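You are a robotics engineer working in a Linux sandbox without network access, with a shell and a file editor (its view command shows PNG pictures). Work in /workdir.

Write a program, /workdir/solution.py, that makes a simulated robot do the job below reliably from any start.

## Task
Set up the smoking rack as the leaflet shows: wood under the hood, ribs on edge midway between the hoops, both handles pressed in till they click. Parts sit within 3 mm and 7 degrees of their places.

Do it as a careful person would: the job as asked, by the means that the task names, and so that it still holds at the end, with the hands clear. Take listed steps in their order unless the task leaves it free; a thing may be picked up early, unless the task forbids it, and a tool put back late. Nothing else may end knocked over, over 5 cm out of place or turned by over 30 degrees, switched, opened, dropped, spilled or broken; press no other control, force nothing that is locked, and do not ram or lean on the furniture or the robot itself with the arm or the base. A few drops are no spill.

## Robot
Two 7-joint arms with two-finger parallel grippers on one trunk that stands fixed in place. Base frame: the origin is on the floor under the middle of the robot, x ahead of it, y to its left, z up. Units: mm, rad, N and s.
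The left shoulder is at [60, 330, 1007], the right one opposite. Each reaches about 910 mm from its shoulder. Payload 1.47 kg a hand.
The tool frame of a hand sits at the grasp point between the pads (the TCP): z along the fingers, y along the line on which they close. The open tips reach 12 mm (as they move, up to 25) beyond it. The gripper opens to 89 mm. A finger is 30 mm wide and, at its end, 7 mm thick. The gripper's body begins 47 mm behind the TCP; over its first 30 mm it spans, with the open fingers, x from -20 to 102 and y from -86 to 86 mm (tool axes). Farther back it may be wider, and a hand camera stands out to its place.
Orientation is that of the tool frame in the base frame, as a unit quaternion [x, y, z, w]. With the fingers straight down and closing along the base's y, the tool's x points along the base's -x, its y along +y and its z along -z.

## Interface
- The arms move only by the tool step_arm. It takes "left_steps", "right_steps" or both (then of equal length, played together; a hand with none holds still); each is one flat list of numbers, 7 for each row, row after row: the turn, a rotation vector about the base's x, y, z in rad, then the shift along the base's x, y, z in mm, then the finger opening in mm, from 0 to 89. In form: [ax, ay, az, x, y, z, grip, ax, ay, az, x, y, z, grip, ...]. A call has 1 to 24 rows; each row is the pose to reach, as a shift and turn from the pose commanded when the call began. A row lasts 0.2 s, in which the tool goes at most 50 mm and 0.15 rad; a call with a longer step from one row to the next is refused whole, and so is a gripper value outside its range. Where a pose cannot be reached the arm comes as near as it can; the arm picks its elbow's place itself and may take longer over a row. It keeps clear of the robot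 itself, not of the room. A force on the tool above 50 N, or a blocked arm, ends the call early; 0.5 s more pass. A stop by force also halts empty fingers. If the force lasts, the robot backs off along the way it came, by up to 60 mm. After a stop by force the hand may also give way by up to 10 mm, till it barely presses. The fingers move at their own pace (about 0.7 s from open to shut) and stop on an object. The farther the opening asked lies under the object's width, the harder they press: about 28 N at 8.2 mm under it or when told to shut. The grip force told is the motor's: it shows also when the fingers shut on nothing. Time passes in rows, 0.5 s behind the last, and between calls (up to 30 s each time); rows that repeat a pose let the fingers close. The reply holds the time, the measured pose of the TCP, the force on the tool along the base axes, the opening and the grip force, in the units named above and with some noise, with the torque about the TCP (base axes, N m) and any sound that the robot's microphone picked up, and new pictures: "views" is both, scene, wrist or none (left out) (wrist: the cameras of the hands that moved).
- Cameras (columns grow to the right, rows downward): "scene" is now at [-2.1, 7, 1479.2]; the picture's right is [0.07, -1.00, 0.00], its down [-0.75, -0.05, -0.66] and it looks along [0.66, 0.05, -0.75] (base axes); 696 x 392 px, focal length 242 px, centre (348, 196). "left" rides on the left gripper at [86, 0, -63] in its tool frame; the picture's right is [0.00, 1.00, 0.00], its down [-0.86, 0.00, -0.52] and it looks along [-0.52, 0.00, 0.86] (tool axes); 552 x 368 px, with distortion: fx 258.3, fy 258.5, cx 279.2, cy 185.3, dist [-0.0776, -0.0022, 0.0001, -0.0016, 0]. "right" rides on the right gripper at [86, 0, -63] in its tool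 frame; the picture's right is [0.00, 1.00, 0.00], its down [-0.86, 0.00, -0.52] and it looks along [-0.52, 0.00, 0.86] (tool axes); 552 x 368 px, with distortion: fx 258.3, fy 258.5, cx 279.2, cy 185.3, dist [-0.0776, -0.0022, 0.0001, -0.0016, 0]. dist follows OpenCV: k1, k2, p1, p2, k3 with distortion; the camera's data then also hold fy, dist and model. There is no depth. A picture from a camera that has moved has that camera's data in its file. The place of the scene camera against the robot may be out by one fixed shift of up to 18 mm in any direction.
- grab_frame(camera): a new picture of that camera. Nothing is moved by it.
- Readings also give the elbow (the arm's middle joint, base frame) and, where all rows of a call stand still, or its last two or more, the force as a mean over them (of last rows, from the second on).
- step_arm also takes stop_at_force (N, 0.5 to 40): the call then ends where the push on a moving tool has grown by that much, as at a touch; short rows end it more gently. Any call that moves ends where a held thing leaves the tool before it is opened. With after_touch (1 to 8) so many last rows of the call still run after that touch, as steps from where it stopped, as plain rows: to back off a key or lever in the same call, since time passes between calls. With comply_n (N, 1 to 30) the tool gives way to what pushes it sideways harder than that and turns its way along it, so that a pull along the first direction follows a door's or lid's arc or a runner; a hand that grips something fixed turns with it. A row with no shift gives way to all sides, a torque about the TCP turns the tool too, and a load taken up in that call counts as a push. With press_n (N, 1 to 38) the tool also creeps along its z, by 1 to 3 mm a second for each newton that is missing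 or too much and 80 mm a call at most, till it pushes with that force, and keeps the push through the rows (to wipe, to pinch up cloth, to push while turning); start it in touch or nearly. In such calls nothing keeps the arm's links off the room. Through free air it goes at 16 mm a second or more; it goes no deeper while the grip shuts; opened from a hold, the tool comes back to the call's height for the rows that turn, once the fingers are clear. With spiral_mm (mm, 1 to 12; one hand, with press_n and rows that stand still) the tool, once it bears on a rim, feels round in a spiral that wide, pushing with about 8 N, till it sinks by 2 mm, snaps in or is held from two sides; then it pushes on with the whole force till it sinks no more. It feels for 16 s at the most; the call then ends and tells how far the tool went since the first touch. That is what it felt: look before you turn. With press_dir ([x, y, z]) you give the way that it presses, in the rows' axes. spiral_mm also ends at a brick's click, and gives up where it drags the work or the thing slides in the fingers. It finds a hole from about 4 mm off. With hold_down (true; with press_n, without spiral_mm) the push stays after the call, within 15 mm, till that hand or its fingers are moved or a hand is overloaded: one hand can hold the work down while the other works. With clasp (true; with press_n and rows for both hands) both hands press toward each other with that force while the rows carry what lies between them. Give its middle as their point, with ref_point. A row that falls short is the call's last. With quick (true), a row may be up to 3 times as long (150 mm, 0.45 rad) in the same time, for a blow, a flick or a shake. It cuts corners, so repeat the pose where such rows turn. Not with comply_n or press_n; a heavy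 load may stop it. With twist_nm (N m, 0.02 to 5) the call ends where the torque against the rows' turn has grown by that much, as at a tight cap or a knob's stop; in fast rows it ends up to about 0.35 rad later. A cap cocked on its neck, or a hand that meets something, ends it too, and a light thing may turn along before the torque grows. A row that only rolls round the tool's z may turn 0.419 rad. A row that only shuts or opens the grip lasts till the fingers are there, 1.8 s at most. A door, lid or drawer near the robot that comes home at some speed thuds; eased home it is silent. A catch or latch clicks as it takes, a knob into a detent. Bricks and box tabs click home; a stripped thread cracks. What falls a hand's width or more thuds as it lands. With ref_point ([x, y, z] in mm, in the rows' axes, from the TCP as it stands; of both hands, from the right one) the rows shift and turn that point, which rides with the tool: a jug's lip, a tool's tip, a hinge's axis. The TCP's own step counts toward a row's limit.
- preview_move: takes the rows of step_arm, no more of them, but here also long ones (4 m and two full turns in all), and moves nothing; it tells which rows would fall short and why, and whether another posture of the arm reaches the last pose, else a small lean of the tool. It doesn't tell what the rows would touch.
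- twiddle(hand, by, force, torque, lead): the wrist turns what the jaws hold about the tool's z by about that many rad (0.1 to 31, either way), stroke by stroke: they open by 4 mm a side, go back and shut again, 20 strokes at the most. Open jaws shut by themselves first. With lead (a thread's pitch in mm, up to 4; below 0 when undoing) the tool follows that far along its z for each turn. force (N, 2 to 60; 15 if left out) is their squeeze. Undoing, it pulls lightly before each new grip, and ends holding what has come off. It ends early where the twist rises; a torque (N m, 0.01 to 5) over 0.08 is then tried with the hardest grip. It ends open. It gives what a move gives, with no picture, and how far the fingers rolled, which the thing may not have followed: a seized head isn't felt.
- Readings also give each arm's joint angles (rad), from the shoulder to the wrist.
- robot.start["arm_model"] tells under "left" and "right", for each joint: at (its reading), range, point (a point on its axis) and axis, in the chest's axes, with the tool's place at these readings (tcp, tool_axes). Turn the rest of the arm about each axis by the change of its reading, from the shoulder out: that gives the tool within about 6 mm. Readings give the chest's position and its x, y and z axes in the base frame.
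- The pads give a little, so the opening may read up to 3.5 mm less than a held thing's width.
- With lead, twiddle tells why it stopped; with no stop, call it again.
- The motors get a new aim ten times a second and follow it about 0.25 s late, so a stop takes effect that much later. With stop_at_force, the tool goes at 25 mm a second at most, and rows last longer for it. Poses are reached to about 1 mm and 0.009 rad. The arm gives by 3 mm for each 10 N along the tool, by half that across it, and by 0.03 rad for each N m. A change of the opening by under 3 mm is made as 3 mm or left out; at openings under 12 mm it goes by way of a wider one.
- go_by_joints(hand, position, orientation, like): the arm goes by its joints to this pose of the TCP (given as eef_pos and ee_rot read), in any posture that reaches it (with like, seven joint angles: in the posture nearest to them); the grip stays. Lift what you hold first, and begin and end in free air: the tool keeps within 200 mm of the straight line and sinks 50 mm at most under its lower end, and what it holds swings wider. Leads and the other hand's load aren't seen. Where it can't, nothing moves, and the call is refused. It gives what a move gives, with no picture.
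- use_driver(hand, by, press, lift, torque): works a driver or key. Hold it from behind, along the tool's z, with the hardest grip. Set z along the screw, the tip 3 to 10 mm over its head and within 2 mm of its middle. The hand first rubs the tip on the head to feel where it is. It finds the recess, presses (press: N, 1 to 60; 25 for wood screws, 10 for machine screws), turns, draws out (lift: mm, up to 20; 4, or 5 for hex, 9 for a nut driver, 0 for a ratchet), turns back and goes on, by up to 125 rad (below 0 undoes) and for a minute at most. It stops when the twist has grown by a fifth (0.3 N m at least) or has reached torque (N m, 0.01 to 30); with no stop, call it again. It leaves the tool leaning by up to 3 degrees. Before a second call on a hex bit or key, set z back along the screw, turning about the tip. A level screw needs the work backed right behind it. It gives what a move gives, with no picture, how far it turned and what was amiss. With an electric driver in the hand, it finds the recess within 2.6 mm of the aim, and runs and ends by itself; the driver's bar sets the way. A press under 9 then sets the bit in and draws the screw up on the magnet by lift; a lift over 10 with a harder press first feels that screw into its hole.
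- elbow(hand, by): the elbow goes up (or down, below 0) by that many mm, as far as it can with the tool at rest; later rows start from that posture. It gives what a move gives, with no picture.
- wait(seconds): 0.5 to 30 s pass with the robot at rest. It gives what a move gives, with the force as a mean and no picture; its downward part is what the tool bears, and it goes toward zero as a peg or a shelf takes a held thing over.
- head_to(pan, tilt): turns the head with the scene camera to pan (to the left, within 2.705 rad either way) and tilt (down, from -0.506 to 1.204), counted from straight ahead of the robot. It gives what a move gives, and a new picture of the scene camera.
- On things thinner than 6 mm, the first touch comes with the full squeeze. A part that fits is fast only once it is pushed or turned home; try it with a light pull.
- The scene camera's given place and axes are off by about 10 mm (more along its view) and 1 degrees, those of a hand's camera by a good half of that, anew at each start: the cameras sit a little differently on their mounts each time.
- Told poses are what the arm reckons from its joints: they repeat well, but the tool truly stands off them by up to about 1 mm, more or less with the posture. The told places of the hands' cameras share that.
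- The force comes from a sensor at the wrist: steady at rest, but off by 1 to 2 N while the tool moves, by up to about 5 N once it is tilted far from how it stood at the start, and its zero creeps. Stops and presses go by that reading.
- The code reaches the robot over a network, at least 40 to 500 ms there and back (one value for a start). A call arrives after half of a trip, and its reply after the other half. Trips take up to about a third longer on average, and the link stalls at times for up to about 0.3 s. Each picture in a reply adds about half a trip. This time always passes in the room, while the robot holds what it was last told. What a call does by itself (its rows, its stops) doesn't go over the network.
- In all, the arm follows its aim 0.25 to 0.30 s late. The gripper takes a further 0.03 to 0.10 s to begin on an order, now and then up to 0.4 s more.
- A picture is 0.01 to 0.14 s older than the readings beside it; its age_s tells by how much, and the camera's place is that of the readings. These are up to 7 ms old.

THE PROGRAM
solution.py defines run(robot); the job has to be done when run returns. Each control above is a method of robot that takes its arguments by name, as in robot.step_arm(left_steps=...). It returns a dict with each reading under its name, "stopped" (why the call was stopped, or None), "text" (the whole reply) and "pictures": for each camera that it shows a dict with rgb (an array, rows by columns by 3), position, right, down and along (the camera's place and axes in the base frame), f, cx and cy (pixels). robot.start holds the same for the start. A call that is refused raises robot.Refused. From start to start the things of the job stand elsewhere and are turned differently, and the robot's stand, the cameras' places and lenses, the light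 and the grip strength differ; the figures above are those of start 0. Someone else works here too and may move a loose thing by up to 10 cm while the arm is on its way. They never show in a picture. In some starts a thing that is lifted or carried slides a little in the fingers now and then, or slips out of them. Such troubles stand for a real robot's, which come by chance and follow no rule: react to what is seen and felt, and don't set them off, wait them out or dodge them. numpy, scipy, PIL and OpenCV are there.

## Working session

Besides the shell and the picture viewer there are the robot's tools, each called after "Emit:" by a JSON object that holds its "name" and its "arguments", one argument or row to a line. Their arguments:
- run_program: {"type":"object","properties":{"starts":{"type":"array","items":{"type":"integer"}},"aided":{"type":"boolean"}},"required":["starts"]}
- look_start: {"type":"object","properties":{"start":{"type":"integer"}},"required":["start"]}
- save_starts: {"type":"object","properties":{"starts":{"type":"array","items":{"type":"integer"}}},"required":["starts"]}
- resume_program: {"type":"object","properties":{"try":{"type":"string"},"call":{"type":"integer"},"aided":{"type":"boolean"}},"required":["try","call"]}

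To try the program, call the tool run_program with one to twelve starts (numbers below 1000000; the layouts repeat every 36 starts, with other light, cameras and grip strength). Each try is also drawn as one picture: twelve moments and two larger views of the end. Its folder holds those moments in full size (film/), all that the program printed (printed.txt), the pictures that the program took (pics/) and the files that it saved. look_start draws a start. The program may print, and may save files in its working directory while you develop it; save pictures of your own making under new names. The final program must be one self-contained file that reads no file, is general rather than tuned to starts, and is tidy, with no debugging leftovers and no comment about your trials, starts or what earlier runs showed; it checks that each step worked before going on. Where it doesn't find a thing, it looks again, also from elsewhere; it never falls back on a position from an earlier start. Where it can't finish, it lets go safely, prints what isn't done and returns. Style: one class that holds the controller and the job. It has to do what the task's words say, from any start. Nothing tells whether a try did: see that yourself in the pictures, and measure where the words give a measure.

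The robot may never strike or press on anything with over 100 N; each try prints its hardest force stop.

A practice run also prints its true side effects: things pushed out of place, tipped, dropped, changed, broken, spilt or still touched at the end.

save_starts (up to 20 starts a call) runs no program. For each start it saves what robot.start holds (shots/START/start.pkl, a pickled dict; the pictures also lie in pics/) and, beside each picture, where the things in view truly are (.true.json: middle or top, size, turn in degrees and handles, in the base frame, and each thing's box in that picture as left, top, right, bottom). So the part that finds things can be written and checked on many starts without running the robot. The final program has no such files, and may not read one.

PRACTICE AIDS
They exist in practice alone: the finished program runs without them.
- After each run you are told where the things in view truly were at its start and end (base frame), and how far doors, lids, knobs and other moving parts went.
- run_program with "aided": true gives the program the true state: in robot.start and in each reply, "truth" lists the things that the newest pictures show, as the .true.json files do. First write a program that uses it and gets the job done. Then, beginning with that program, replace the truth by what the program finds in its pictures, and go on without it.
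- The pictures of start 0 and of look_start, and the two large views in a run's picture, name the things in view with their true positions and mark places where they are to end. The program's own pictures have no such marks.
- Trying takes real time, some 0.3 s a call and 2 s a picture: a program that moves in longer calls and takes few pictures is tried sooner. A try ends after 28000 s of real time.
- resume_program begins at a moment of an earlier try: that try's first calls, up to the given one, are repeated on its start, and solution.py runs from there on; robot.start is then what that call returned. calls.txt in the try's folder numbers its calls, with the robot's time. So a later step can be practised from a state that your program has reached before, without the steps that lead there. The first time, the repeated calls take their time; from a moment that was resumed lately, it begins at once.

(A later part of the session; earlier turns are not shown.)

```bash
cd /workdir && sed -n 1,620p solution.py
```

```text
"""Sets up the smoking rack: wood, hood, hoops, ribs and handles, in the leaflet's order.

Lengths are in mm and angles in degrees. A pose is a 4 x 4 matrix. Every part has its origin
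in its middle, x along its length, y across it and z up. The pan has its origin on the table,
x along its short side and y toward the wood cells, so that a seated part lies parallel to it.
"""
import contextlib
import functools
import itertools
from types import SimpleNamespace as Record

import cv2
import numpy as np
from scipy.optimize import least_squares
from scipy.spatial.transform import Rotation

TABLE = 740.0
UP, ORIGIN = np.array([0.0, 0.0, 1.0]), np.eye(4)
SIDE = {"left": 1, "right": -1}
OTHER = {"left": "right", "right": "left"}
CAMERA = (86.0, 0.0, -63.0)

PAN_FLOOR, SOCKET_TOP, LADDER_TOP, LADDER_Y = 5.0, 19.0, 16.0, 103.0
HOOP_ROWS = (62.0, 18.0, -26.0, -70.0, -114.0)
GAP_ROWS = (40.0, -4.0, -48.0, -92.0)
HANDLE_ROWS = (146.0, -146.0)
HALF_SPAN = {"hoop": 35.0, "handle": 55.0}
SOCKETS = [(s * HALF_SPAN[kind], y) for kind, rows in (("hoop", HOOP_ROWS), ("handle", HANDLE_ROWS))
           for y in rows for s in (-1, 1)]
HOLDERS = [("hoop", y) for y in range(-115, 30, 36)] + [("handle", 71), ("handle", 115)]
BOARD_SOCKETS = [(s * HALF_SPAN[kind], y) for kind, y in HOLDERS for s in (-1, 1)]
SHADES = np.array([0.0, 0.2, 0.45, 0.65, 0.8, 0.92, 1.0])
BONES = (-37.5, -12.5, 12.5, 37.5)

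# size; solids as (middle, half size, rounding); beams by which it can be taken however it lies,
# as (middle, axis, radius if round, cost); places in the pan; spots in the pan where it can wait
# for the other hand; how deep the pads may reach below its top; radius of the round bar that it
# is held by, if any; how high it hovers over its place; its play there; the push that overcomes
# a binding fit; how far above its seat it may seem to stand.
KINDS = {
    "chunk": Record(size=(29, 29, 29), solids=[((0, 0, 0), (14.5, 14.5, 14.5), 0)], beams=[],
                    places=[(x, LADDER_Y) for x in (55.5, 18.5, -18.5, -55.5)],
                    waits=[(0, y) for y in GAP_ROWS], depths=(15, 12), bar=0,
                    hover=32, play=2.0, push=0, proud=2.8),
    "hood": Record(size=(159, 49, 37), solids=[((0, 0, 0), (79.5, 24.5, 18.5), 0)],
                   beams=[((x, 0, 0), 0, 0, 0) for x in (-60, -42, 42, 60)],
                   places=[(0, LADDER_Y)], waits=[(0, y) for y in HOOP_ROWS[1:4]],
                   depths=(21, 16), bar=0, hover=48, play=1.2, push=0, proud=3.5),
    "hoop": Record(size=(76, 6, 50),
                   solids=[((-35, 0, 0), (0, 0, 22), 3), ((35, 0, 0), (0, 0, 22), 3),
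                           ((0, 0, 22), (35, 0, 0), 3)],
                   beams=[((x, 0, z), 2, 3, 0) for x in (-35, 35) for z in (-12, -2)]
                   + [((x, 0, 22), 0, 3, 3) for x in (-10, 0, 10)],
                   places=[(0, y) for y in HOOP_ROWS], waits=[(0, y) for y in HOOP_ROWS],
                   depths=(19, 15, 11), bar=3, hover=36, play=1.8, push=16, proud=4),
    "rib": Record(size=(100, 24, 58), solids=[((0, 0, 0), (46, 8, 25), 4)],
                  beams=[((x, 0, 0), axis, 0, 0) for x in (-32, 32) for axis in (0, 2)]
                  + [((x, 0, 0), 0, 0, 3) for x in (-15, 15)],
                  places=[(0, y) for y in GAP_ROWS], waits=[(0, y) for y in GAP_ROWS],
                  depths=(12, 7), bar=0, hover=65, play=1.0, push=0, proud=3),
    "handle": Record(size=(117, 16, 88),
                     solids=[((-55, 0, -2), (0, 0, 38), 3.5), ((55, 0, -2), (0, 0, 38), 3.5),
                             ((0, 0, 36), (55, 0, 0), 3.5), ((0, 0, 36), (26, 0, 0), 8)],
                     beams=[((x, 0, z), 2, 3, 0) for x in (-55, 55) for z in (-24, -8, 8)]
                     + [((x, 0, 36), 0, 8, 1) for x in (-10, 10)],
                     places=[(0, y) for y in HANDLE_ROWS], waits=[(0, y) for y in HANDLE_ROWS],
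                     depths=(24,), bar=8, hover=36, play=1.8, push=10, proud=6),
}
RIB_FREEBOARD = 7.0
MEETING = (600.0, 0.0, TABLE + 215)
PROBES = np.array([(0, 0), (0, 1), (0, -1), (1, 0), (-1, 0), (0, 2), (0, -2),
                   (1, 1), (-1, -1), (1, -1), (-1, 1)])
LEVEL, LOOSE = (9, 9, 9, 0.03, 0.03, 25), (9, 9, 9, 25, 25, 25)
COLOURED, FILLED = ("chunk", "rib", "handle"), 0.25
SURE = {"pan": 0.3, "board": 0.3, "chunk": 0.38, "hood": 0.38, "hoop": 0.35, "rib": 0.33,
        "handle": 0.34}
PAN_SOLIDS = ([((0, LADDER_Y, 8), (75.5, 20, 8), 0)]
              + [((s * 87, 0, 7), (1, 157, 5), 2) for s in (-1, 1)]
              + [((0, s * 157, 7), (87, 1, 5), 2) for s in (-1, 1)]
              + [((x, y, 9), (4, 4, 7), 3) for x, y in SOCKETS])
BOARD_SOLIDS = [((x, y, 14), (4, 4, 7), 3) for x, y in BOARD_SOCKETS]


def pose(xyz=(0, 0, 0), yaw=0.0, pitch=0.0, roll=0.0):
    """A pose from a place and turns about z, y and x."""
    T = np.eye(4)
    T[:3, :3] = Rotation.from_euler("ZYX", [yaw, pitch, roll], degrees=True).as_matrix()
    T[:3, 3] = xyz
    return T


def nudge(x):
    """A pose from a shift and a rotation vector."""
    T = np.eye(4)
    T[:3, :3] = cv2.Rodrigues(np.radians(np.asarray(x[3:6], float)))[0]
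    T[:3, 3] = x[:3]
    return T


def vector(T):
    """The shift and the rotation vector of a pose."""
    return np.r_[T[:3, 3], np.degrees(Rotation.from_matrix(T[:3, :3]).as_rotvec())]


def inverse(T):
    result = np.eye(4)
    result[:3, :3] = T[:3, :3].T
    result[:3, 3] = -T[:3, :3].T @ T[:3, 3]
    return result


def apply(T, points):
    return np.asarray(points, float) @ T[:3, :3].T + T[:3, 3]


def shifted(T, by):
    result = T.copy()
    result[:3, 3] += by
    return result


def heading(T):
    return np.degrees(np.arctan2(T[1, 0], T[0, 0]))


def stiffness(spread, pivot):
    """How a thing resists shifts and turns in its own axes if it gives by spread at a pivot."""
    give = np.array([vector(inverse(pivot) @ nudge(x) @ pivot) for x in np.eye(6)]) / spread
    return give @ give.T


def tool_pose(xyz=(0, 0, 0), yaw=0.0, lean=0.0):
    """The hand with its camera toward yaw and its fingers leaning that way from straight down."""
    return pose(xyz, yaw, -lean, 180)


def rest_pose(hand):
    return tool_pose((540, 430 * SIDE[hand], 980), lean=20)


def nearer_hand(place):
    return "left" if place[1] > 0 else "right"


def viewpoint(target, yaw, lean, height, under=20.0):
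    """The tool pose at a height whose camera sees a place this far under the fingers' line."""
    T = tool_pose(yaw=yaw, lean=lean)
    eye, sight = apply(T, CAMERA), tool_pose(yaw=yaw, lean=lean - under)[:3, 2]
    return shifted(T, target - eye + sight * (TABLE + height + eye[2] - target[2]) / sight[2])


def tool_angles(T):
    return Rotation.from_matrix(T[:3, :3] * (1, -1, -1)).as_euler("ZYX", degrees=True)


def angle(T, other):
    return np.linalg.norm(vector(inverse(T) @ other)[3:])


def between(start, goal, share):
    """A tool pose part way between two others; in a wide turn the camera goes by the front."""
    if angle(start, goal) < 60:
        return start @ nudge(share * vector(inverse(start) @ goal))
    angles = (1 - share) * tool_angles(start) + share * tool_angles(goal)
    return pose((1 - share) * start[:3, 3] + share * goal[:3, 3], *(angles + (0, 0, 180)))


@functools.cache
def symmetries(kind):
    """The turns that leave a part looking the same."""
    if kind != "chunk":
        return [pose(), pose(yaw=180)]
    tops = [pose(roll=r) for r in (0, 90, 180, 270)] + [pose(pitch=p) for p in (90, 270)]
    return [top @ pose(yaw=yaw) for top in tops for yaw in (0, 90, 180, 270)]


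def upright(kind, T):
    """The same pose of a part, told so that its z points most nearly up."""
    return max((T @ turn for turn in symmetries(kind)), key=lambda S: S[2, 2] + 0.01 * S[0, 0])


def difference(kind, T, other):
    """The shift and the least angle from one pose of a part to another."""
    return apply(inverse(T), other[:3, 3]), min(angle(T, other @ turn) for turn in symmetries(kind))


def close(kind, T, other, distance, turn):
    """Whether two poses of a part agree within this distance and angle."""
    return np.linalg.norm((T - other)[:3, 3]) < distance and difference(kind, T, other)[1] < turn


def overlap(kind, T, other):
    """Whether two poses of a part are too close to belong to different parts."""
    reach = np.maximum(0.7 * np.array(KINDS[kind].size), 12)
    return ((np.abs(apply(inverse(other), T[:3, 3])) < reach).all()
            and not (KINDS[kind].bar and difference(kind, T, other)[1] > 20))


def tilt(T):
    return np.degrees(np.arccos(np.clip(T[2, 2], -1, 1)))


def seat(kind, spot):
    """The pose in the pan of a part that stands on the floor at this spot."""
    return pose((*spot, PAN_FLOOR + KINDS[kind].size[2] / 2))


def goals(kind, spot):
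    return [seat(kind, spot) @ turn for turn in symmetries(kind) if tilt(turn) < 1]


def stands_in(fixture, T):
    """Whether a part stands in the pan, or in the board's holders."""
    return (np.abs(apply(inverse(fixture), T[:3, 3])[:2]) < (80, 155)).all()


def on_table(T):
    return 400 < T[0, 3] < 980 and abs(T[1, 3]) < 750 and TABLE - 2 < T[2, 3] < TABLE + 110


def finger_length(opening):
    """How far the finger tips reach beyond the TCP."""
    return np.sqrt(55 ** 2 - (opening / 2 - 9) ** 2) - 30


def knuckle(opening):
    """The outer line, as y and z in the tool frame, of the link that carries a finger."""
    return np.linspace((opening / 2 + 14, finger_length(opening) - 42),
                       (50 + 0.39 * opening, -33 - 0.37 * opening), 9)


@functools.cache
def hand_points(opening):
    """Points on the hand's surface in the tool frame."""
    def grid(xs, ys, zs):
        return np.array(list(itertools.product(xs, ys, zs)), float)

    y, tip, flare = opening / 2, finger_length(opening), knuckle(opening)
    finger = np.vstack([grid((-12, -6, 0, 6, 12), (y, y + 3.5, y + 7), [tip]),
                        grid((-15, 15), (y, y + 7), tip - np.arange(3, 42, 6)),
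                        grid((-9, 0, 9), [y + 13], tip - np.arange(8, 42, 6))])
    link = np.array([(x, *yz) for x in (-13, 0, 13) for yz in [*flare, flare[-1] - (0, 15)]])
    body = np.vstack([grid((-24, -12, 0, 12, 24), np.linspace(-52, 52, 14), [-47]),
                      grid((-30, 30), np.linspace(-52, 52, 8), (-65, -90, -120, -150)),
                      grid((-55, -40), np.linspace(-28, 28, 8), (-75, -95, -115)),
                      grid((40, 55, 70, 85, 102), np.linspace(-20, 20, 6), (-56, -80))])
    mirror = np.array([1, -1, 1])
    return np.vstack([finger, finger * mirror, link, link * mirror, body])


def placed_solids(T, solids):
    """Rounded boxes in the base frame, as (base-to-box pose, half size, rounding)."""
    to_own = inverse(T)
    return [(shifted(to_own, np.negative(middle)), np.array(half, float), r)
            for middle, half, r in solids]


def skeleton(kind, T):
    """Points throughout the cores of a part's solids, and the height of its lowest spot."""
    grid = np.array(list(itertools.product(np.linspace(-1, 1, 7), repeat=3)))
    cores = [(apply(T, np.unique(middle + grid * half, axis=0)), r)
             for middle, half, r in KINDS[kind].solids]
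    return np.vstack([core for core, _ in cores]), min(core[:, 2].min() - r for core, r in cores)


def clearance(points, solids):
    """The least distance of points from rounded boxes; below zero inside one."""
    least = np.inf
    middle = points.mean(0)
    spread = np.linalg.norm(points - middle, axis=1).max()
    for to_box, half, r in solids:
        if np.linalg.norm(apply(to_box, middle)) - np.linalg.norm(half) - r - spread < 45:
            d = np.abs(apply(to_box, points)) - half
            outside = np.linalg.norm(np.maximum(d, 0), axis=1)
            least = min(least, (outside + np.minimum(d.max(1), 0)).min() - r)
    return least


def stretch(hand, tool):
    """How far the wrist is from the shoulder at this tool pose; the arm is straight at 649."""
    along = tool[:3, 2]
    flange = tool[:3, 3] - 247 * along - (60, 330 * SIDE[hand], 1007)
    axial = flange @ along
    return np.hypot(axial, np.linalg.norm(flange - axial * along) - 76)


def strain(hand, tool):
    """A cost for how awkward a tool pose is; infinite beyond the arm's means."""
    yaw = abs(heading(tool))
    if yaw > 115 or tool[2, 2] > -0.55 or tool[2, 0] < -0.15:
        return np.inf
    far = max(stretch(hand, tool), stretch(hand, shifted(tool, 40 * UP)))
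    return max(0, far - 585) / 10 + max(0, far - 620) / 4 + (yaw / 80) ** 2 if far < 636 else np.inf


def grasp_on(beam, width, top, lean, depth, cost, gap=0.0):
    """A grasp across a beam: a pose in the part's frame with x along it and z toward the hand.

    The part's surface lies top above the beam's middle; the finger tips reach depth below that.
    Held so, it has to be let go from gap above its place.
    """
    sag = 12 * np.sin(np.radians(abs(lean))) + 3 * (1 - np.cos(np.radians(lean)))
    tip = beam @ tool_pose((lean / 5, 0, top - depth + sag), lean=lean)
    return Record(tool=tip @ pose((0, 0, -finger_length(width))), beam=beam,
                  width=width, depth=depth, cost=cost, gap=gap)


def grasps(kind):
    """The ways to hold an upright part from above, by which it can be put in its place."""
    spec, found = KINDS[kind], []
    rolls = (0, -12, 12, -24, 24, -36, 36) if spec.bar else (0,)
    offsets = (0, 5) if kind == "chunk" else (0, -14, 14)
    for lean, roll, depth, offset in itertools.product(
            (8, 18, 28, 38, 48), rolls, spec.depths, offsets):
        cost = (abs(lean - 18) / 12 + abs(roll) / 8 + 12 * abs(offset) / spec.size[0]
                + (spec.depths[0] - depth) / 3 + 15 * (depth < 10))
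        beam = pose((offset, 0, spec.size[2] / 2 - spec.bar), roll=roll)
        gap = depth - RIB_FREEBOARD if kind == "rib" else 0
        found.append(grasp_on(beam, spec.size[1], spec.bar, lean, depth, cost, gap))
    return found


def odd_grasps(kind, toward):
    """The ways to hold a part by any of its beams, from about this direction in its frame."""
    size, found = KINDS[kind].size, []
    for (middle, axis, radius, cost), sign in itertools.product(KINDS[kind].beams, (1, -1)):
        x = sign * np.eye(3)[axis]
        z = toward - x * (toward @ x)
        if np.linalg.norm(z) < 0.5:
            continue
        z = unit(z if radius else z * np.eye(3)[np.abs(z).argmax()])
        beam = pose(middle)
        beam[:3, :3] = np.c_[x, np.cross(z, x), z]
        width = 2 * radius or np.abs(beam[:3, 1]) @ size
        top = radius or np.abs(z) @ size / 2 - z @ middle
        if width < 70 and top < 35:
            found += [grasp_on(beam @ pose(roll=roll), width, top, lean, min(top, 12) + bite,
                               cost + abs(lean) / 15 + abs(roll) / 8 + 12 / bite)
                      for roll in ((0, -12, 12, -24, 24) if radius else (0,))
                      for lean in (-20, 0, 10, 20, 30, 42) for bite in (14, 9, 5, 2.2)]
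    return found


def room(T, grasp, spare, solids, floor=TABLE + 5):
    """The hand's clearance on its way in to a grasp of a part at T, with spare mm of opening."""
    points = apply(grasp.tool, hand_points(grasp.width + spare))
    points = apply(T, np.vstack([points + grasp.beam[:3, 2] * d for d in (0, 8, 18, 30)]))
    return clearance(points, solids) if points[:, 2].min() > floor else -np.inf


def release(grasp):
    """How far the fingers open to let go of a part in the pan."""
    return max(14, grasp.width + 6)


def room_to_let_go(kind, T, grasp, solids):
    """The hand's clearance as it leaves a part at T; it has followed a wire a little way down."""
    rise = -2.5 if KINDS[kind].bar else grasp.gap
    return room(shifted(T, rise * UP), grasp, release(grasp) - grasp.width, solids)


def can_meet(kind, one, other, margin):
    """Whether two hands can come to and leave these grasps of a part, clear of each other."""
    def clear(moving, still):
        points = np.vstack([apply(moving.tool, hand_points(moving.width + 12) - back * UP)
                            for back in (0, 12, 30)])
        return (clearance(points, placed_solids(np.eye(4), KINDS[kind].solids)) > margin - 4
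                and clearance(points, arm_solids(still.tool, still.width)) > margin)

    return one.tool[:3, 2] @ other.tool[:3, 2] < 0.5 and clear(other, one) and clear(one, other)


def tumbles(kind):
    """Poses in which a fallen part may lie: on the table, against things or on top of them."""
    for pitch, roll in itertools.product(range(-40, 41, 20), np.arange(0, 181, 22.5)):
        slanted = pose(pitch=pitch, roll=roll)
        height = TABLE + 6 - skeleton(kind, slanted)[1]
        for lift in (0, 25, 50) if abs(pitch) < 30 and abs(roll - 90) < 30 else (0,):
            for yaw in range(0, 360, 6):
                yield pose((0, 0, height + lift), yaw) @ slanted


def unit(vectors):
    return vectors / (np.linalg.norm(vectors, axis=-1, keepdims=True) + 1e-9)


def best(fits):
    return max(fits, key=lambda fit: fit.score)


def merit(fit):
    return fit.good * fit.score * fit.seen ** 0.3


def line(start, end, step=4.0):
    """Points along a line, each followed by the line's direction."""
    way = np.subtract(end, start, dtype=float)
    count = max(1, round(np.linalg.norm(way) / step))
    shares = (np.arange(count)[:, None] + 0.5) / count
    return np.c_[start + way * shares, np.tile(unit(way), (count, 1))]


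def ring(middle, radius, count, first=0.0, span=2 * np.pi, squash=1.0):
    """Points round a level circle or ellipse, each followed by its direction there."""
    angles = first + span * (np.arange(count) + 0.5) / count
    cos, sin, zero = np.cos(angles), np.sin(angles), np.zeros(count)
    return np.c_[middle + radius * np.c_[cos, squash * sin, zero],
                 unit(np.c_[-sin, squash * cos, zero])]


def edges(curves, eye, cue=0, radius=0.0):
    """Rows of point, normal and cue for curves seen from eye, or for both flanks of round bars.

    The normal stands across the curve and the line of sight. The cue is 1 where the thing's
    own colour ends along the normal, -1 where it begins, and 0 for any kind of edge.
    """
    curve = np.vstack(curves)
    normals = unit(np.cross(curve[:, 3:], eye - curve[:, :3]))
    return np.vstack([np.c_[curve[:, :3] + radius * n, n, np.full(len(n), cue)]
                      for n in ([normals, -normals] if radius else [normals])])


def outline(corners, eye, cue, step=3.5):
    """The outline of the convex body with these corners."""
    look = unit(corners.mean(0) - eye)
    across = unit(np.cross(look, np.eye(3)[np.abs(look).argmin()]))
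    rays = corners - eye
    flat = (rays @ np.c_[across, np.cross(look, across)]
            / (rays @ look)[:, None] * (rays @ look).mean())
    order = cv2.convexHull(flat.astype(np.float32), returnPoints=False)[:, 0]
    order = np.r_[order, order[0]]
    lengths = np.r_[0, np.cumsum(np.linalg.norm(np.diff(flat[order], axis=0), axis=1))]
    at = np.interp(np.arange(step / 2, lengths[-1], step), lengths, np.arange(len(order)))
    first, ways = corners[order[at.astype(int)]], np.diff(corners[order], axis=0)[at.astype(int)]
    rows = edges([np.c_[first + ways * (at % 1)[:, None], ways]], eye, cue)
    rows[:, 3:6] *= np.sign(((rows[:, :3] - corners.mean(0)) * rows[:, 3:6]).sum(1))[:, None]
    return rows


def creases(size, eye):
    """The edges of a box between two faces that are both in view."""
    half, curves = np.array(size) / 2, [np.zeros((0, 6))]
    for axis, s, t in itertools.product(range(3), (-1, 1), (-1, 1)):
        along, a, b = np.roll(np.eye(3), -axis, axis=0) * [[1], [s], [t]]
        middle = (a + b) * half
        if (unit(eye - middle) @ np.c_[a, b]).min() > 0.15:
            curves.append(line(middle - along * (half - 2), middle + along * (half - 2)))
    return edges(curves, eye)


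def mirrored(points):
    """Points of one octant with their mirror images in the others."""
    return np.vstack([np.multiply(points, signs) for signs in itertools.product((-1, 1), repeat=3)])


def socket_edges(spots, eye, foot, top, radius, bore=None):
    """The rims, flanks and feet of upright sockets."""
    curves = []
    for x, y in spots:
        curves += [ring((x, y, top), r, n) for r, n in ((radius, 18), (bore, 8)) if r]
        toward = np.arctan2(eye[1] - y, eye[0] - x)
        if np.hypot(eye[0] - x, eye[1] - y) > 0.25 * eye[2]:
            curves.append(ring((x, y, foot), radius, 6, toward - 1.2, 2.4))
            for angle in (toward - 1.5, toward + 1.5):
                spot = (x + radius * np.cos(angle), y + radius * np.sin(angle))
                curves.append(line((*spot, foot), (*spot, top - 4), 5))
    return edges(curves, eye)


def pan_edges(eye):
    curves = []
    for s in (-1, 1):
        curves += [line((s * 87.4, -140, 13), (s * 87.4, 140, 13), 7),
                   line((-70, s * 157.2, 13), (70, s * 157.2, 13), 7)]
        for wall in (-1.4, 1.4):
            y = LADDER_Y + s * 18.5 + wall
            curves.append(line((-72, y, LADDER_TOP), (72, y, LADDER_TOP), 6))
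    for x, wall in itertools.product(np.arange(-74, 75, 37), (-1.4, 1.4)):
        curves.append(line((x + wall, LADDER_Y - 14, LADDER_TOP),
                           (x + wall, LADDER_Y + 14, LADDER_TOP), 5))
    return np.vstack([edges(curves, eye),
                      socket_edges(SOCKETS, eye, PAN_FLOOR, SOCKET_TOP, 7.4, 4.75)])


def pixels(view, points):
    """Where points in the camera's frame lie in its picture."""
    depth = np.maximum(points[..., 2], 1e-3)
    x, y = points[..., 0] / depth, points[..., 1] / depth
    k1, k2, p1, p2, k3 = view.dist
    r = np.minimum(x * x + y * y, 3.3)
    gain = 1 + r * (k1 + r * (k2 + r * k3))
    bent = np.stack([x * gain + 2 * p1 * x * y + p2 * (r + 2 * x * x),
                     y * gain + p1 * (r + 2 * y * y) + 2 * p2 * x * y], -1)
    return (bent * view.focal + view.centre).astype(np.float32)


def sample(image, where):
    return cv2.remap(image, where, None, cv2.INTER_LINEAR)


def in_picture(view, where, border=4):
    return ((where > border) & (where < np.array(view.lab.shape[1::-1]) - 1 - border)).all(-1)


def hidden(points, eye, solids):
    """Which points lie behind or inside one of the boxes, seen from eye."""
    to_box = np.array([solid[0][:3] for solid in solids]).swapaxes(0, 1)
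    size = np.array([half + r for _, half, r in solids]).T[..., None]
    origin = (to_box @ np.r_[eye, 1])[..., None]
    slowness = 1 / (to_box[..., :3] @ (points - eye).T + 1e-9)
    middle, half = -origin * slowness, size * np.abs(slowness)
    enter, leave = (middle - half).max(0), (middle + half).min(0)
    return ((enter < leave) & (enter < 0.995) & (leave > 0)).any(0)


def hand_solids(tool, opening):
    """The hand, as boxes that hide things from a camera."""
    y, tip = opening / 2, finger_length(opening)
    finger = [((0, y + 4, tip - 21), (15.5, 4, 22)), ((0, y + 11, tip - 28), (10, 3.5, 21))]
    finger += [((0, out - 9, back - 9), (14, 10, 10)) for out, back in knuckle(opening)[::2]]
    boxes = [(np.multiply(middle, (1, s, 1)), half, 0) for middle, half in finger for s in (-1, 1)]
    return placed_solids(tool, boxes + [((0, 0, -115), (34, 54, 66), 0)])


def arm_solids(tool, opening):
    """The hand with its camera and wrist, as the other hand meets it."""
    return hand_solids(tool, opening) + placed_solids(
        tool, [((68, 0, -72), (35, 22, 18), 0), ((-42, 0, -95), (14, 29, 22), 0),
               ((0, 0, -250), (15, 15, 60), 40)])


def direction_field(image, faint):
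    """Edge directions as double angles, of length one where an edge is well above faint."""
    gx, gy = (np.atleast_3d(cv2.Scharr(image, -1, *order)) / 32 for order in ((1, 0), (0, 1)))
    xx, yy, xy = (gx * gx).sum(2), (gy * gy).sum(2), (gx * gy).sum(2)
    return np.dstack([xx - yy, 2 * xy]) / (xx + yy + faint ** 2)[..., None]


def chroma(rgb):
    """Red over green and green over blue, as logarithms, which shadows hardly change."""
    return -np.diff(np.log(rgb + 0.05), axis=-1)


def double_angle(normals):
    x, y = unit(normals).T
    return np.c_[x * x - y * y, 2 * x * y]


def correlate(field, cells, normals):
    """How well edges at these offsets, with these normals, agree with a field at each spot."""
    cells = np.round(cells).astype(int)
    low = np.minimum(cells.min(0), 0)
    kernel = np.zeros((*(np.maximum(cells.max(0), 0) - low + 1)[::-1], 2), np.float32)
    kernel[tuple((cells - low).T[::-1])] = double_angle(normals)
    return sum(cv2.filter2D(field[..., i], -1, kernel[..., i], anchor=(-low).tolist(),
                            borderType=cv2.BORDER_CONSTANT) for i in (0, 1))


def find_edges(view, colour, where, normals, cues, reach):
    """For each expected edge: how far along its normal the nearest real one is, and how clear."""
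    steps = np.arange(-reach - 1, reach + 1.01, 0.5, dtype=np.float32)
    normals = normals.astype(np.float32)
    probes = where[:, None] + normals[:, None] * steps[:, None]
    aside = (normals[:, ::-1] * np.float32([-1, 1]))[:, None]

    profile = sum(sample(view.lab, probes + k * aside) for k in (-1, 0, 1)) / 3
    strength = np.linalg.norm(profile[:, 2:] - profile[:, :-2], axis=2) / view.grain
    if cues.any():
        inward = 1.5 * normals[:, None] * cues[:, None, None].astype(np.float32)
        fall = sample(colour, probes[:, 1:-1] - inward) - sample(colour, probes[:, 1:-1] + inward)
        trust = np.where(cues[:, None] == 0, 1, np.clip((fall - 0.08) / 0.25, 0, 1))[:, 1:-1]
    else:
        trust = np.ones_like(strength[:, 1:-1])
    before, here, after = strength[:, :-2], strength[:, 1:-1], strength[:, 2:]
    merit = trust * ((here >= after) & (here > before)) * np.minimum(here, 4 + 0.2 * here)
    merit = merit * np.exp(-0.5 * (steps[2:-2] / (0.6 * reach)) ** 2)
    peak = (np.arange(len(where)), merit.argmax(1))
    a, b, c = before[peak], here[peak], after[peak]
    offset = (steps[2:-2][peak[1]]
              + np.clip(0.25 * (a - c) / np.minimum(a - 2 * b + c, -1e-6), -0.25, 0.25))
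    return offset, np.clip((b - 0.7) / 2.3, 0, 1) * (merit[peak] > 0) * trust[peak]


def board_edges(eye):
    return socket_edges(BOARD_SOCKETS, eye, 10, 24, 7.4, 4.9)


def chunk_edges(eye):
    corners = mirrored([np.roll((14.5, 13.5, 13.5), i) for i in range(3)])
    return np.vstack([outline(corners, eye, 1, 3), creases((28.4,) * 3, eye)])


def hood_edges(eye):
    rows = [outline(mirrored([(79.5, 24.5, 18.5)]), eye, 0, 4), creases((159, 49, 37), eye)]
    if eye[2] > 40:
        rows.append(edges([ring((x, y, 18.5), 2.75, 6, x) for x in range(-63, 64, 14)
                           for y in (-12, 0, 12)], eye))
    return np.vstack(rows)


def rib_edges(eye):
    corners = mirrored(np.vstack([ring((37.5, 0, z), r, 5, -0.2, 2.0, 0.92)[:, :3]
                                  for z, r in ((24, 12.3), (27, 11), (28.5, 9))]))
    rows = [outline(corners, eye, 1, 4)]
    if eye[2] > 50:
        bones = edges([ring((x, 0, 29), 7, 12, squash=0.55) for x in BONES], eye, -1)
        inward = np.repeat([(x, 0, 29) for x in BONES], 12, axis=0) - bones[:, :3]
        bones[:, 3:6] *= -np.sign((inward * bones[:, 3:6]).sum(1))[:, None]
        rows.append(bones)
    return np.vstack(rows)


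def wire(half_span, foot, top, bend, gap):
    """The middle line of a wire arch, less a gap in the middle of its bar."""
    corner = ring((half_span - bend, top - bend, 0), bend, 5, 0, np.pi / 2)[:, [0, 2, 1, 3, 5, 4]]
    half = np.vstack([line((half_span, 0, foot), (half_span, 0, top - bend), 3), corner,
                      line((gap, 0, top), (half_span - bend, 0, top), 3)])
    return [half, half * (-1, 1, 1, -1, 1, 1)]
```

```bash
cd /workdir && cat src/b_motion.py src/c_plan.py
```

```text
class Setback(Exception):
    """A step didn't go as planned; the job goes on from a fresh look."""


class GiveUp(Exception):
    """The job can't be finished."""


class SmokingRack:
    """The robot's controller and its job."""

    def __init__(self, robot):
        self.robot = robot
        self.state = dict(robot.start)
        self.grip = {hand: 89.0 for hand in SIDE}
        self.mount = {hand: np.eye(4) for hand in SIDE}
        self.grey = {hand: np.zeros((len(SHADES), 2)) for hand in SIDE}
        self.grasps = {kind: grasps(kind) for kind in KINDS}
        self.pan = self.board = None
        self.parts = [Record(kind=kind, pose=None, last=None, spot=None, placed=False,
                             failures=0, presses=0)
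                      for kind, spec in KINDS.items() for _ in spec.places]
        self.supply = {}
        self.random = np.random.default_rng(0)
        self.catches = 0

    # ---- Moving ----

    def call(self, control, **arguments):
        """Uses one of the robot's controls; keeps the readings and counts the catches that hold."""
        reply = getattr(self.robot, control)(**arguments)
        self.state.update(reply)
        heard = str(reply.get("heard"))
        self.catches += heard.count("snap") - heard.count("pop")
        return reply

    def tool(self, hand):
        T = np.eye(4)
        T[:3, :3] = Rotation.from_quat(self.state[hand + "_ee_rot"]).as_matrix()
        T[:3, 3] = self.state[hand + "_eef_pos"]
        return T

    def opening(self, hand):
        return self.state[hand + "_opening"]

    def force(self, hand):
        return np.array(self.state[hand + "_ft_force"], float)

    def rows(self, hand, steps, **options):
        """Plays rows of (turn, shift); returns why they were stopped, if they were."""
        flat = [float(v) for step in steps for v in (*step, self.grip[hand])]
        return self.call("step_arm", **{hand + "_steps": flat}, **options)["stopped"]

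    def shift(self, hand, by, step=10.0, hold=2, **options):
        """Moves the hand's aim in a straight line."""
        count = int(np.clip(np.ceil(np.linalg.norm(by) / step), 1, 21))
        shares = [*np.arange(1, count + 1) / count, *[1] * hold]
        return self.rows(hand, [(0, 0, 0, *np.multiply(by, s)) for s in shares], **options)

    def move(self, hand, goal, step=45.0, hold=0, **options):
        """Moves the tool straight to a pose; returns why it was stopped, if it was."""
        start = self.tool(hand)
        way = goal[:3, 3] - start[:3, 3]
        turn = 20 * max(angle(end, between(end, other, 0.05))
                        for end, other in ((start, goal), (goal, start)))
        count = int(np.ceil(max(np.linalg.norm(way) / step, turn / 6, 1)))
        steps = [(*np.radians(vector(between(start, goal, share) @ inverse(start))[3:]),
                  *way * share) for share in np.arange(1, min(count, 20) + 1) / count]
        if count <= 20:
            return self.rows(hand, steps + steps[-1:] * hold, **options)
        stopped = self.rows(hand, steps, **options)
        if stopped or self.miss(hand, between(start, goal, 20 / count)) > 40:
            return stopped or "out of reach"
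        return self.move(hand, goal, step, hold, **options)

    def miss(self, hand, goal):
        """How far the tool is from a pose, with a degree counted as a millimetre."""
        return np.linalg.norm(vector(inverse(goal) @ self.tool(hand)))

    def settle(self, hand, goal, within=0.35):
        """Brings the tool exactly to a nearby pose in free air."""
        for _ in range(3):
            if self.miss(hand, goal) < within:
                return
            if self.move(hand, goal, step=20, hold=2):
                raise Setback("the hand met something")
        if self.miss(hand, goal) > 2:
            raise Setback("the hand can't reach its aim")

    def tool_at(self, hand, joints):
        """The tool's pose at these joint angles."""
        arm, T = self.robot.start["arm_model"][hand], pose(self.state["chest position"])
        for axis, point, change in zip(arm["axis"], arm["point"], np.subtract(joints, arm["at"])):
            turn = nudge(np.r_[0, 0, 0, np.degrees(change) * np.array(axis)])
            T = T @ shifted(turn, point - apply(turn, point))
        tool = pose(arm["tcp"])
        tool[:3, :3] = np.array(arm["tool_axes"]).T
        return T @ tool

    def posture(self, hand, goal, near=None):
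        """Solves for the joints at a tool pose: elbow up and wrist untwisted, or near these."""
        arm = self.robot.start["arm_model"][hand]
        low, high = np.array(arm["range"]).T
        weights = np.r_[1, 1, 1, 0.5, 0.5, 0.5, [40] * 7]
        if near is None:
            x, y, _ = goal[:3, 3] - self.state["chest position"] - arm["point"][1]
            near = (np.arctan2(y, x) * arm["axis"][0][2], 0.5, 0, 1.7, 0, 1.2, 0)
            weights = (1, 1, 1, 4, 4, 4, 0, 0, 4, 0, 2, 0, 0)
        return least_squares(
            lambda q: np.r_[vector(inverse(goal) @ self.tool_at(hand, q)), q - near] * weights,
            np.clip(near, low, high), bounds=(low, high), max_nfev=40)

    def swing(self, hand, goal, joints, splits=3):
        """Goes by the joints; in stages where the tool would sag or the arm can't do it at once."""
        way = np.linspace(self.state[hand + "_joint angles"], joints, 9)
        heights = [self.tool_at(hand, q)[2, 3] for q in way]
        if not splits or min(heights) > min(heights[0], heights[-1]) - 10:
            with contextlib.suppress(self.robot.Refused):
                return self.call("go_by_joints", hand=hand, position=goal[:3, 3].tolist(),
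                                 orientation=Rotation.from_matrix(goal[:3, :3]).as_quat().tolist(),
                                 like=joints.tolist())["stopped"]
        if not splits:
            return self.move(hand, goal)
        midway = self.posture(hand, between(self.tool(hand), goal, 0.5), way[4]).x
        return (self.swing(hand, self.tool_at(hand, midway), midway, splits - 1)
                or self.swing(hand, goal, joints, splits - 1))

    def travel(self, hand, goal, hang=25.0):
        """Takes the tool to a pose over all that is on the way; it carries hang mm below it."""
        here, there = self.tool(hand), goal[:3, 3]
        track = np.linspace(here[:2, 3], there[:2], 12)
        tops = [part.pose[2, 3] + np.abs(part.pose[2, :3]) @ KINDS[part.kind].size / 2
                for part in self.parts if part.pose is not None
                and np.linalg.norm(track - part.pose[:2, 3], axis=1).min() < 200]
        level = max(tops + [TABLE + 45]) + 25 + hang
        start, end = (shifted(T, max(0, level - T[2, 3]) * UP) for T in (here, goal))
        if (self.miss(hand, start) > 2 and self.move(hand, start)
                or self.swing(hand, end, self.posture(hand, end).x)
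                or self.miss(hand, goal) > 2 and self.move(hand, goal, hold=1)):
            raise Setback("the arm was stopped on its way")

    def rest(self, hand):
        """Takes an empty hand out of the other's way."""
        if self.miss(hand, rest_pose(hand)) > 20:
            self.travel(hand, rest_pose(hand))

    def set_grip(self, hand, opening):
        self.grip[hand] = float(np.clip(opening, 0, 89))
        self.shift(hand, (0, 0, 0), hold=3)

    def press(self, hand, force):
        """Pushes straight down with this force, giving way sideways."""
        return self.rows(hand, [(0,) * 6] * 11, press_n=force, press_dir=[0, 0, -1], comply_n=2)

    # ---- Planning: which hand takes which part where, and how ----

    def of_kind(self, kind):
        return [part for part in self.parts if part.kind == kind]

    def part_solids(self, without=None):
        return [solid for part in self.parts if part is not without and part.pose is not None
                for solid in placed_solids(part.pose, KINDS[part.kind].solids)]

    def solids(self, without=None):
        """All on the table that the hand must not touch, and that may hide a part."""
        return (placed_solids(self.pan, PAN_SOLIDS) + placed_solids(self.board, BOARD_SOLIDS)
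                + self.part_solids(without))

    def whim(self, part):
        """A random cost that makes the hand try another way after setbacks with a part."""
        return self.random.uniform(0, np.clip(2 * part.failures, 0, 6))

    def plan(self, part, start, spot, hands=SIDE):
        """The best way for one hand to bring a part from a pose to a spot in the pan, if any."""
        kind = part.kind
        skews = (0, -10, 10) if kind == "chunk" else (0,)
        starts = [(abs(skew) / 3 + tilt(start @ turn) ** 2 / 300, start @ turn @ pose(yaw=skew))
                  for turn in symmetries(kind) if tilt(start @ turn) < 56 for skew in skews]
        options, ends = [], goals(kind, spot)
        for hand, grasp in itertools.product(hands, self.grasps[kind]):
            picks = [(cost + strain(hand, T @ grasp.tool), T) for cost, T in starts]
            puts = [(strain(hand, self.pan @ T @ grasp.tool), T) for T in ends]
            options += [(grasp.cost + a + b + self.whim(part), hand, grasp, source, goal)
                        for a, source in picks for b, goal in puts if a + b < np.inf]
        solids, choice = self.solids(part), None
        for cost, hand, grasp, source, goal in sorted(options, key=lambda option: option[0]):
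            if choice and cost >= choice.cost:
                break
            at_goal = room_to_let_go(kind, self.pan @ goal, grasp, solids)
            if at_goal < 0.5:
                continue
            for spare, extra in ((14, 0), (8, 1.5)):
                at_source = room(source, grasp, spare, solids)
                total = cost + extra + 1.5 * max(0, 4 - at_source) + max(0, 2.5 - at_goal)
                if at_source > 0 and (choice is None or total < choice.cost):
                    choice = Record(cost=total, part=part, hand=hand, grasp=grasp, source=source,
                                    goal=goal, spare=spare, spot=spot, place=spot, fallen=False)
        return choice

    def plan_relay(self, part, spot):
        """The first of two moves that bring a part to its place by way of a spot in the pan."""
        others = [other.pose for other in self.of_kind(part.kind) if other.pose is not None]
        choice = None
        for wait in KINDS[part.kind].waits:
            waiting = self.pan @ seat(part.kind, wait)
            if wait == spot or any(overlap(part.kind, T, waiting) for T in others):
                continue
            first = self.plan(part, part.pose, wait)
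            second = first and self.plan(part, waiting, spot, [OTHER[first.hand]])
            if second and (choice is None or first.cost + second.cost + 8 < choice.cost):
                choice = first
                choice.cost, choice.place = first.cost + second.cost + 8, spot
        return choice

    def plan_rescue(self, part, spot):
        """The best way to pick up a fallen part that the hands then turn upright, if any."""
        lowest = skeleton(part.kind, part.pose)[1]
        T, floor = (shifted(part.pose, max(0, TABLE - lowest) * UP),
                    np.clip(lowest, TABLE, TABLE + 10))
        options = [(grasp.cost + strain(hand, T @ grasp.tool) + self.whim(part) + 12, hand, grasp)
                   for grasp in odd_grasps(part.kind, T[2, :3]) for hand in SIDE]
        solids, choice = self.solids(part) + placed_solids(T, KINDS[part.kind].solids), None
        for cost, hand, grasp in sorted(options, key=lambda option: option[0]):
            if cost >= (choice.cost if choice else np.inf):
                break
            for spare in (14, 7):
                clear = room(T, grasp, spare, solids, floor)
                total = cost + 1.5 * max(0, 5 - clear)
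                if clear > -1 and (choice is None or total < choice.cost):
                    choice = Record(cost=total, part=part, hand=hand, grasp=grasp, source=T,
                                    goal=None, spare=spare, spot=spot, place=spot, fallen=True)
        return choice

    def plan_part(self, part, spot):
        """The best first move of a part on its way to a place, if there is any."""
        moves = [self.plan(part, part.pose, spot)]
        if not moves[0] or moves[0].cost > 10 and not self.nearly_there(moves[0]):
            moves.append(self.plan_relay(part, spot))
            if tilt(part.pose) > 15 or not any(moves):
                moves.append(self.plan_rescue(part, spot))
        return min(filter(None, moves), key=lambda move: move.cost, default=None)

    def nearly_there(self, move):
        """Whether a move only has to shift its part a little."""
        return not move.fallen and (np.abs(vector(inverse(self.pan @ move.goal) @ move.source))
                                    < (9, 9, 13, 12, 12, 12)).all()

    def free_places(self, kind):
        """The unfilled places for a kind of part, the farthest from the supply first."""
        taken = [part.spot for part in self.of_kind(kind) if part.placed]
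        supply = apply(inverse(self.pan), self.supply[kind])
        return sorted((spot for spot in KINDS[kind].places if spot not in taken),
                      key=lambda spot: -abs(spot[1] - 9 * supply[1]) - spot[0] / 9)

    def next_move(self, kind):
        """The next move for this kind of part, if there is any."""
        loose = [part for part in self.of_kind(kind) if not part.placed]
        strays = [part for part in loose if stands_in(self.pan, part.pose)]
        for spot in self.free_places(kind):
            there = [part for part in loose
                     if overlap(kind, part.pose, self.pan @ seat(kind, spot))]
            for movers in [there] if there else [strays, loose]:
                if moves := list(filter(None, (self.plan_part(part, spot) for part in movers))):
                    return min(moves, key=lambda move: move.cost)
        return None

    def plan_shove(self, part):
        """A way, if any, for shut finger tips to push a part to where a hand can take it."""
        kind, solids, spot = part.kind, self.solids(part), self.free_places(part.kind)[0]
        (core, lowest), own = (skeleton(kind, part.pose),
                               placed_solids(part.pose, KINDS[kind].solids))
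        middle = np.r_[part.pose[:2, 3], max(lowest, TABLE) + min(KINDS[kind].size[1] / 3, 8)]
        tight = np.clip(clearance(core, solids), -2, 5) - 1.5

        @functools.cache
        def gain(bearing, far):
            path = np.outer(np.arange(0, far + 1, 5), pose(yaw=bearing)[:3, 0])
            if min(clearance(core + by, solids) for by in path) < tight:
                return np.inf
            lying, part.pose = part.pose, shifted(part.pose, path[-1])
            move = 500 < part.pose[0, 3] < 850 and self.plan_part(part, spot)
            part.pose = lying
            return move.cost if move else np.inf

        tools = [tool_pose(yaw=yaw, lean=lean) @ pose(roll=roll) for yaw in range(-90, 91, 18)
                 for lean in (10, 25, 40, 52) for roll in (-25, 0, 25)]
        tools = [shifted(T, middle - finger_length(0) * T[:3, 2] + 12 * abs(T[2, 0]) * UP)
                 for T in tools]
        options = [(strain(hand, T) + far / 15 - 3 * T[:3, 2] @ pose(yaw=bearing)[:3, 0]
                    + self.whim(part), hand, T, bearing, far)
                   for hand in SIDE for T in tools if strain(hand, T) < np.inf
                   for bearing in range(0, 360, 30) for far in (20, 40, 70)]
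        for _, hand, T, bearing, far in sorted(options, key=lambda option: option[0]):
            way, points = pose(yaw=bearing)[:3, 0], apply(T, hand_points(0))
            touch = next((d for d in range(-120, 40, 4)
                          if clearance(points + d * way, own) < 1), None)
            if touch is None:
                continue
            start, end = shifted(T, (touch - 8) * way), shifted(T, (touch + far) * way)
            swept = np.vstack([apply(start, hand_points(0) - back * UP) for back in (10, 25, 45)]
                              + [points + d * way for d in range(touch - 8, touch + far + 5, 5)])
            if (strain(hand, start) + strain(hand, end) < np.inf and clearance(swept, solids) > 2
                    and gain(bearing, far) < np.inf):
                return Record(part=part, hand=hand, start=start, by=(far + 8) * way)
        return None

    def can_put(self, move):
        """Whether a part, as it sits in the fingers now, can be brought into its place."""
        hold = Record(tool=inverse(move.held), width=move.grasp.width, beam=ORIGIN)
        T = shifted(self.pan @ move.goal, move.grasp.gap * UP)
        return (angle(hold.tool, move.grasp.tool) < 22 and room(T, hold, 6, self.solids()) > -4
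                and stretch(move.hand, T @ hold.tool) < 645)

    def way_out(self, move, rise):
        """The level shift, this high above where a part lay, that gets it out from under things."""
        points = np.vstack([skeleton(move.part.kind, move.source)[0],
                            apply(move.source @ move.grasp.tool, hand_points(move.grasp.width))])
        solids = self.solids(move.part)

        def cost(by):
            path = rise * UP + np.vstack([np.linspace(0, by, 8), np.linspace(by, by + 80 * UP, 14)])
            return (np.linalg.norm(by) / 15
                    + sum(max(0, 6 - clearance(points + p, solids)) for p in path))

        return min([np.zeros(3)] + [far * pose(yaw=yaw)[:3, 0] for yaw in range(0, 360, 30)
                                    for far in (15, 35, 60)], key=cost)

    def plan_handover(self, move):
        """How the other hand can take over a part: fit for its place if may be, or else anyhow."""
        kind, taker, solids = move.part.kind, OTHER[move.hand], self.solids()
        options = [(grasp.cost + strain(taker, self.pan @ goal @ grasp.tool), grasp, goal, turn)
                   for goal in goals(kind, move.spot) for turn in symmetries(kind)
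                   for grasp in self.grasps[kind]]
        options += [(25 + grasp.cost, grasp, None, ORIGIN)
                    for toward in (*np.eye(3), *-np.eye(3)) for grasp in odd_grasps(kind, toward)]
        for cost, grasp, goal, turn in sorted(options, key=lambda option: option[0]):
            giving = Record(tool=turn @ inverse(move.held), width=move.grasp.width)
            if cost < np.inf and can_meet(kind, giving, grasp, 6) and (
                    goal is None or room_to_let_go(kind, self.pan @ goal, grasp, solids) > 1):
                T = self.meeting({move.hand: giving.tool, taker: grasp.tool})
                if T is not None:
                    return Record(turn=turn, grasp=grasp, goal=goal, pose=T)
        raise Setback("the other hand can't get at it")

    def meeting(self, tools):
        """A pose in the air in which both arms can hold a part with their tools thus on it."""
        across = np.eye(4)
        across[:3, :3] = Rotation.align_vectors(
            [(0, 1, 0)], [unit((tools["right"] - tools["left"])[:3, 2])])[0].as_matrix()
        least, choice = np.inf, None
        for pitch in range(0, 360, 30):
            T, cost = pose(MEETING, pitch=pitch) @ across, 0.0
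            for hand, tool in tools.items():
                goal = T @ tool
                if goal[2, 2] > 0.2 or goal[0, 2] < -0.2 or stretch(hand, goal) > 610:
                    cost = np.inf
                elif cost < least:
                    joints = self.posture(hand, goal)
                    twist = joints.x[[2, 4, 5, 6]] - (0, 0, 0.8, 0)
                    cost += twist @ twist if joints.cost < 40 else np.inf
            if cost < least:
                least, choice = cost, T
        return choice
```

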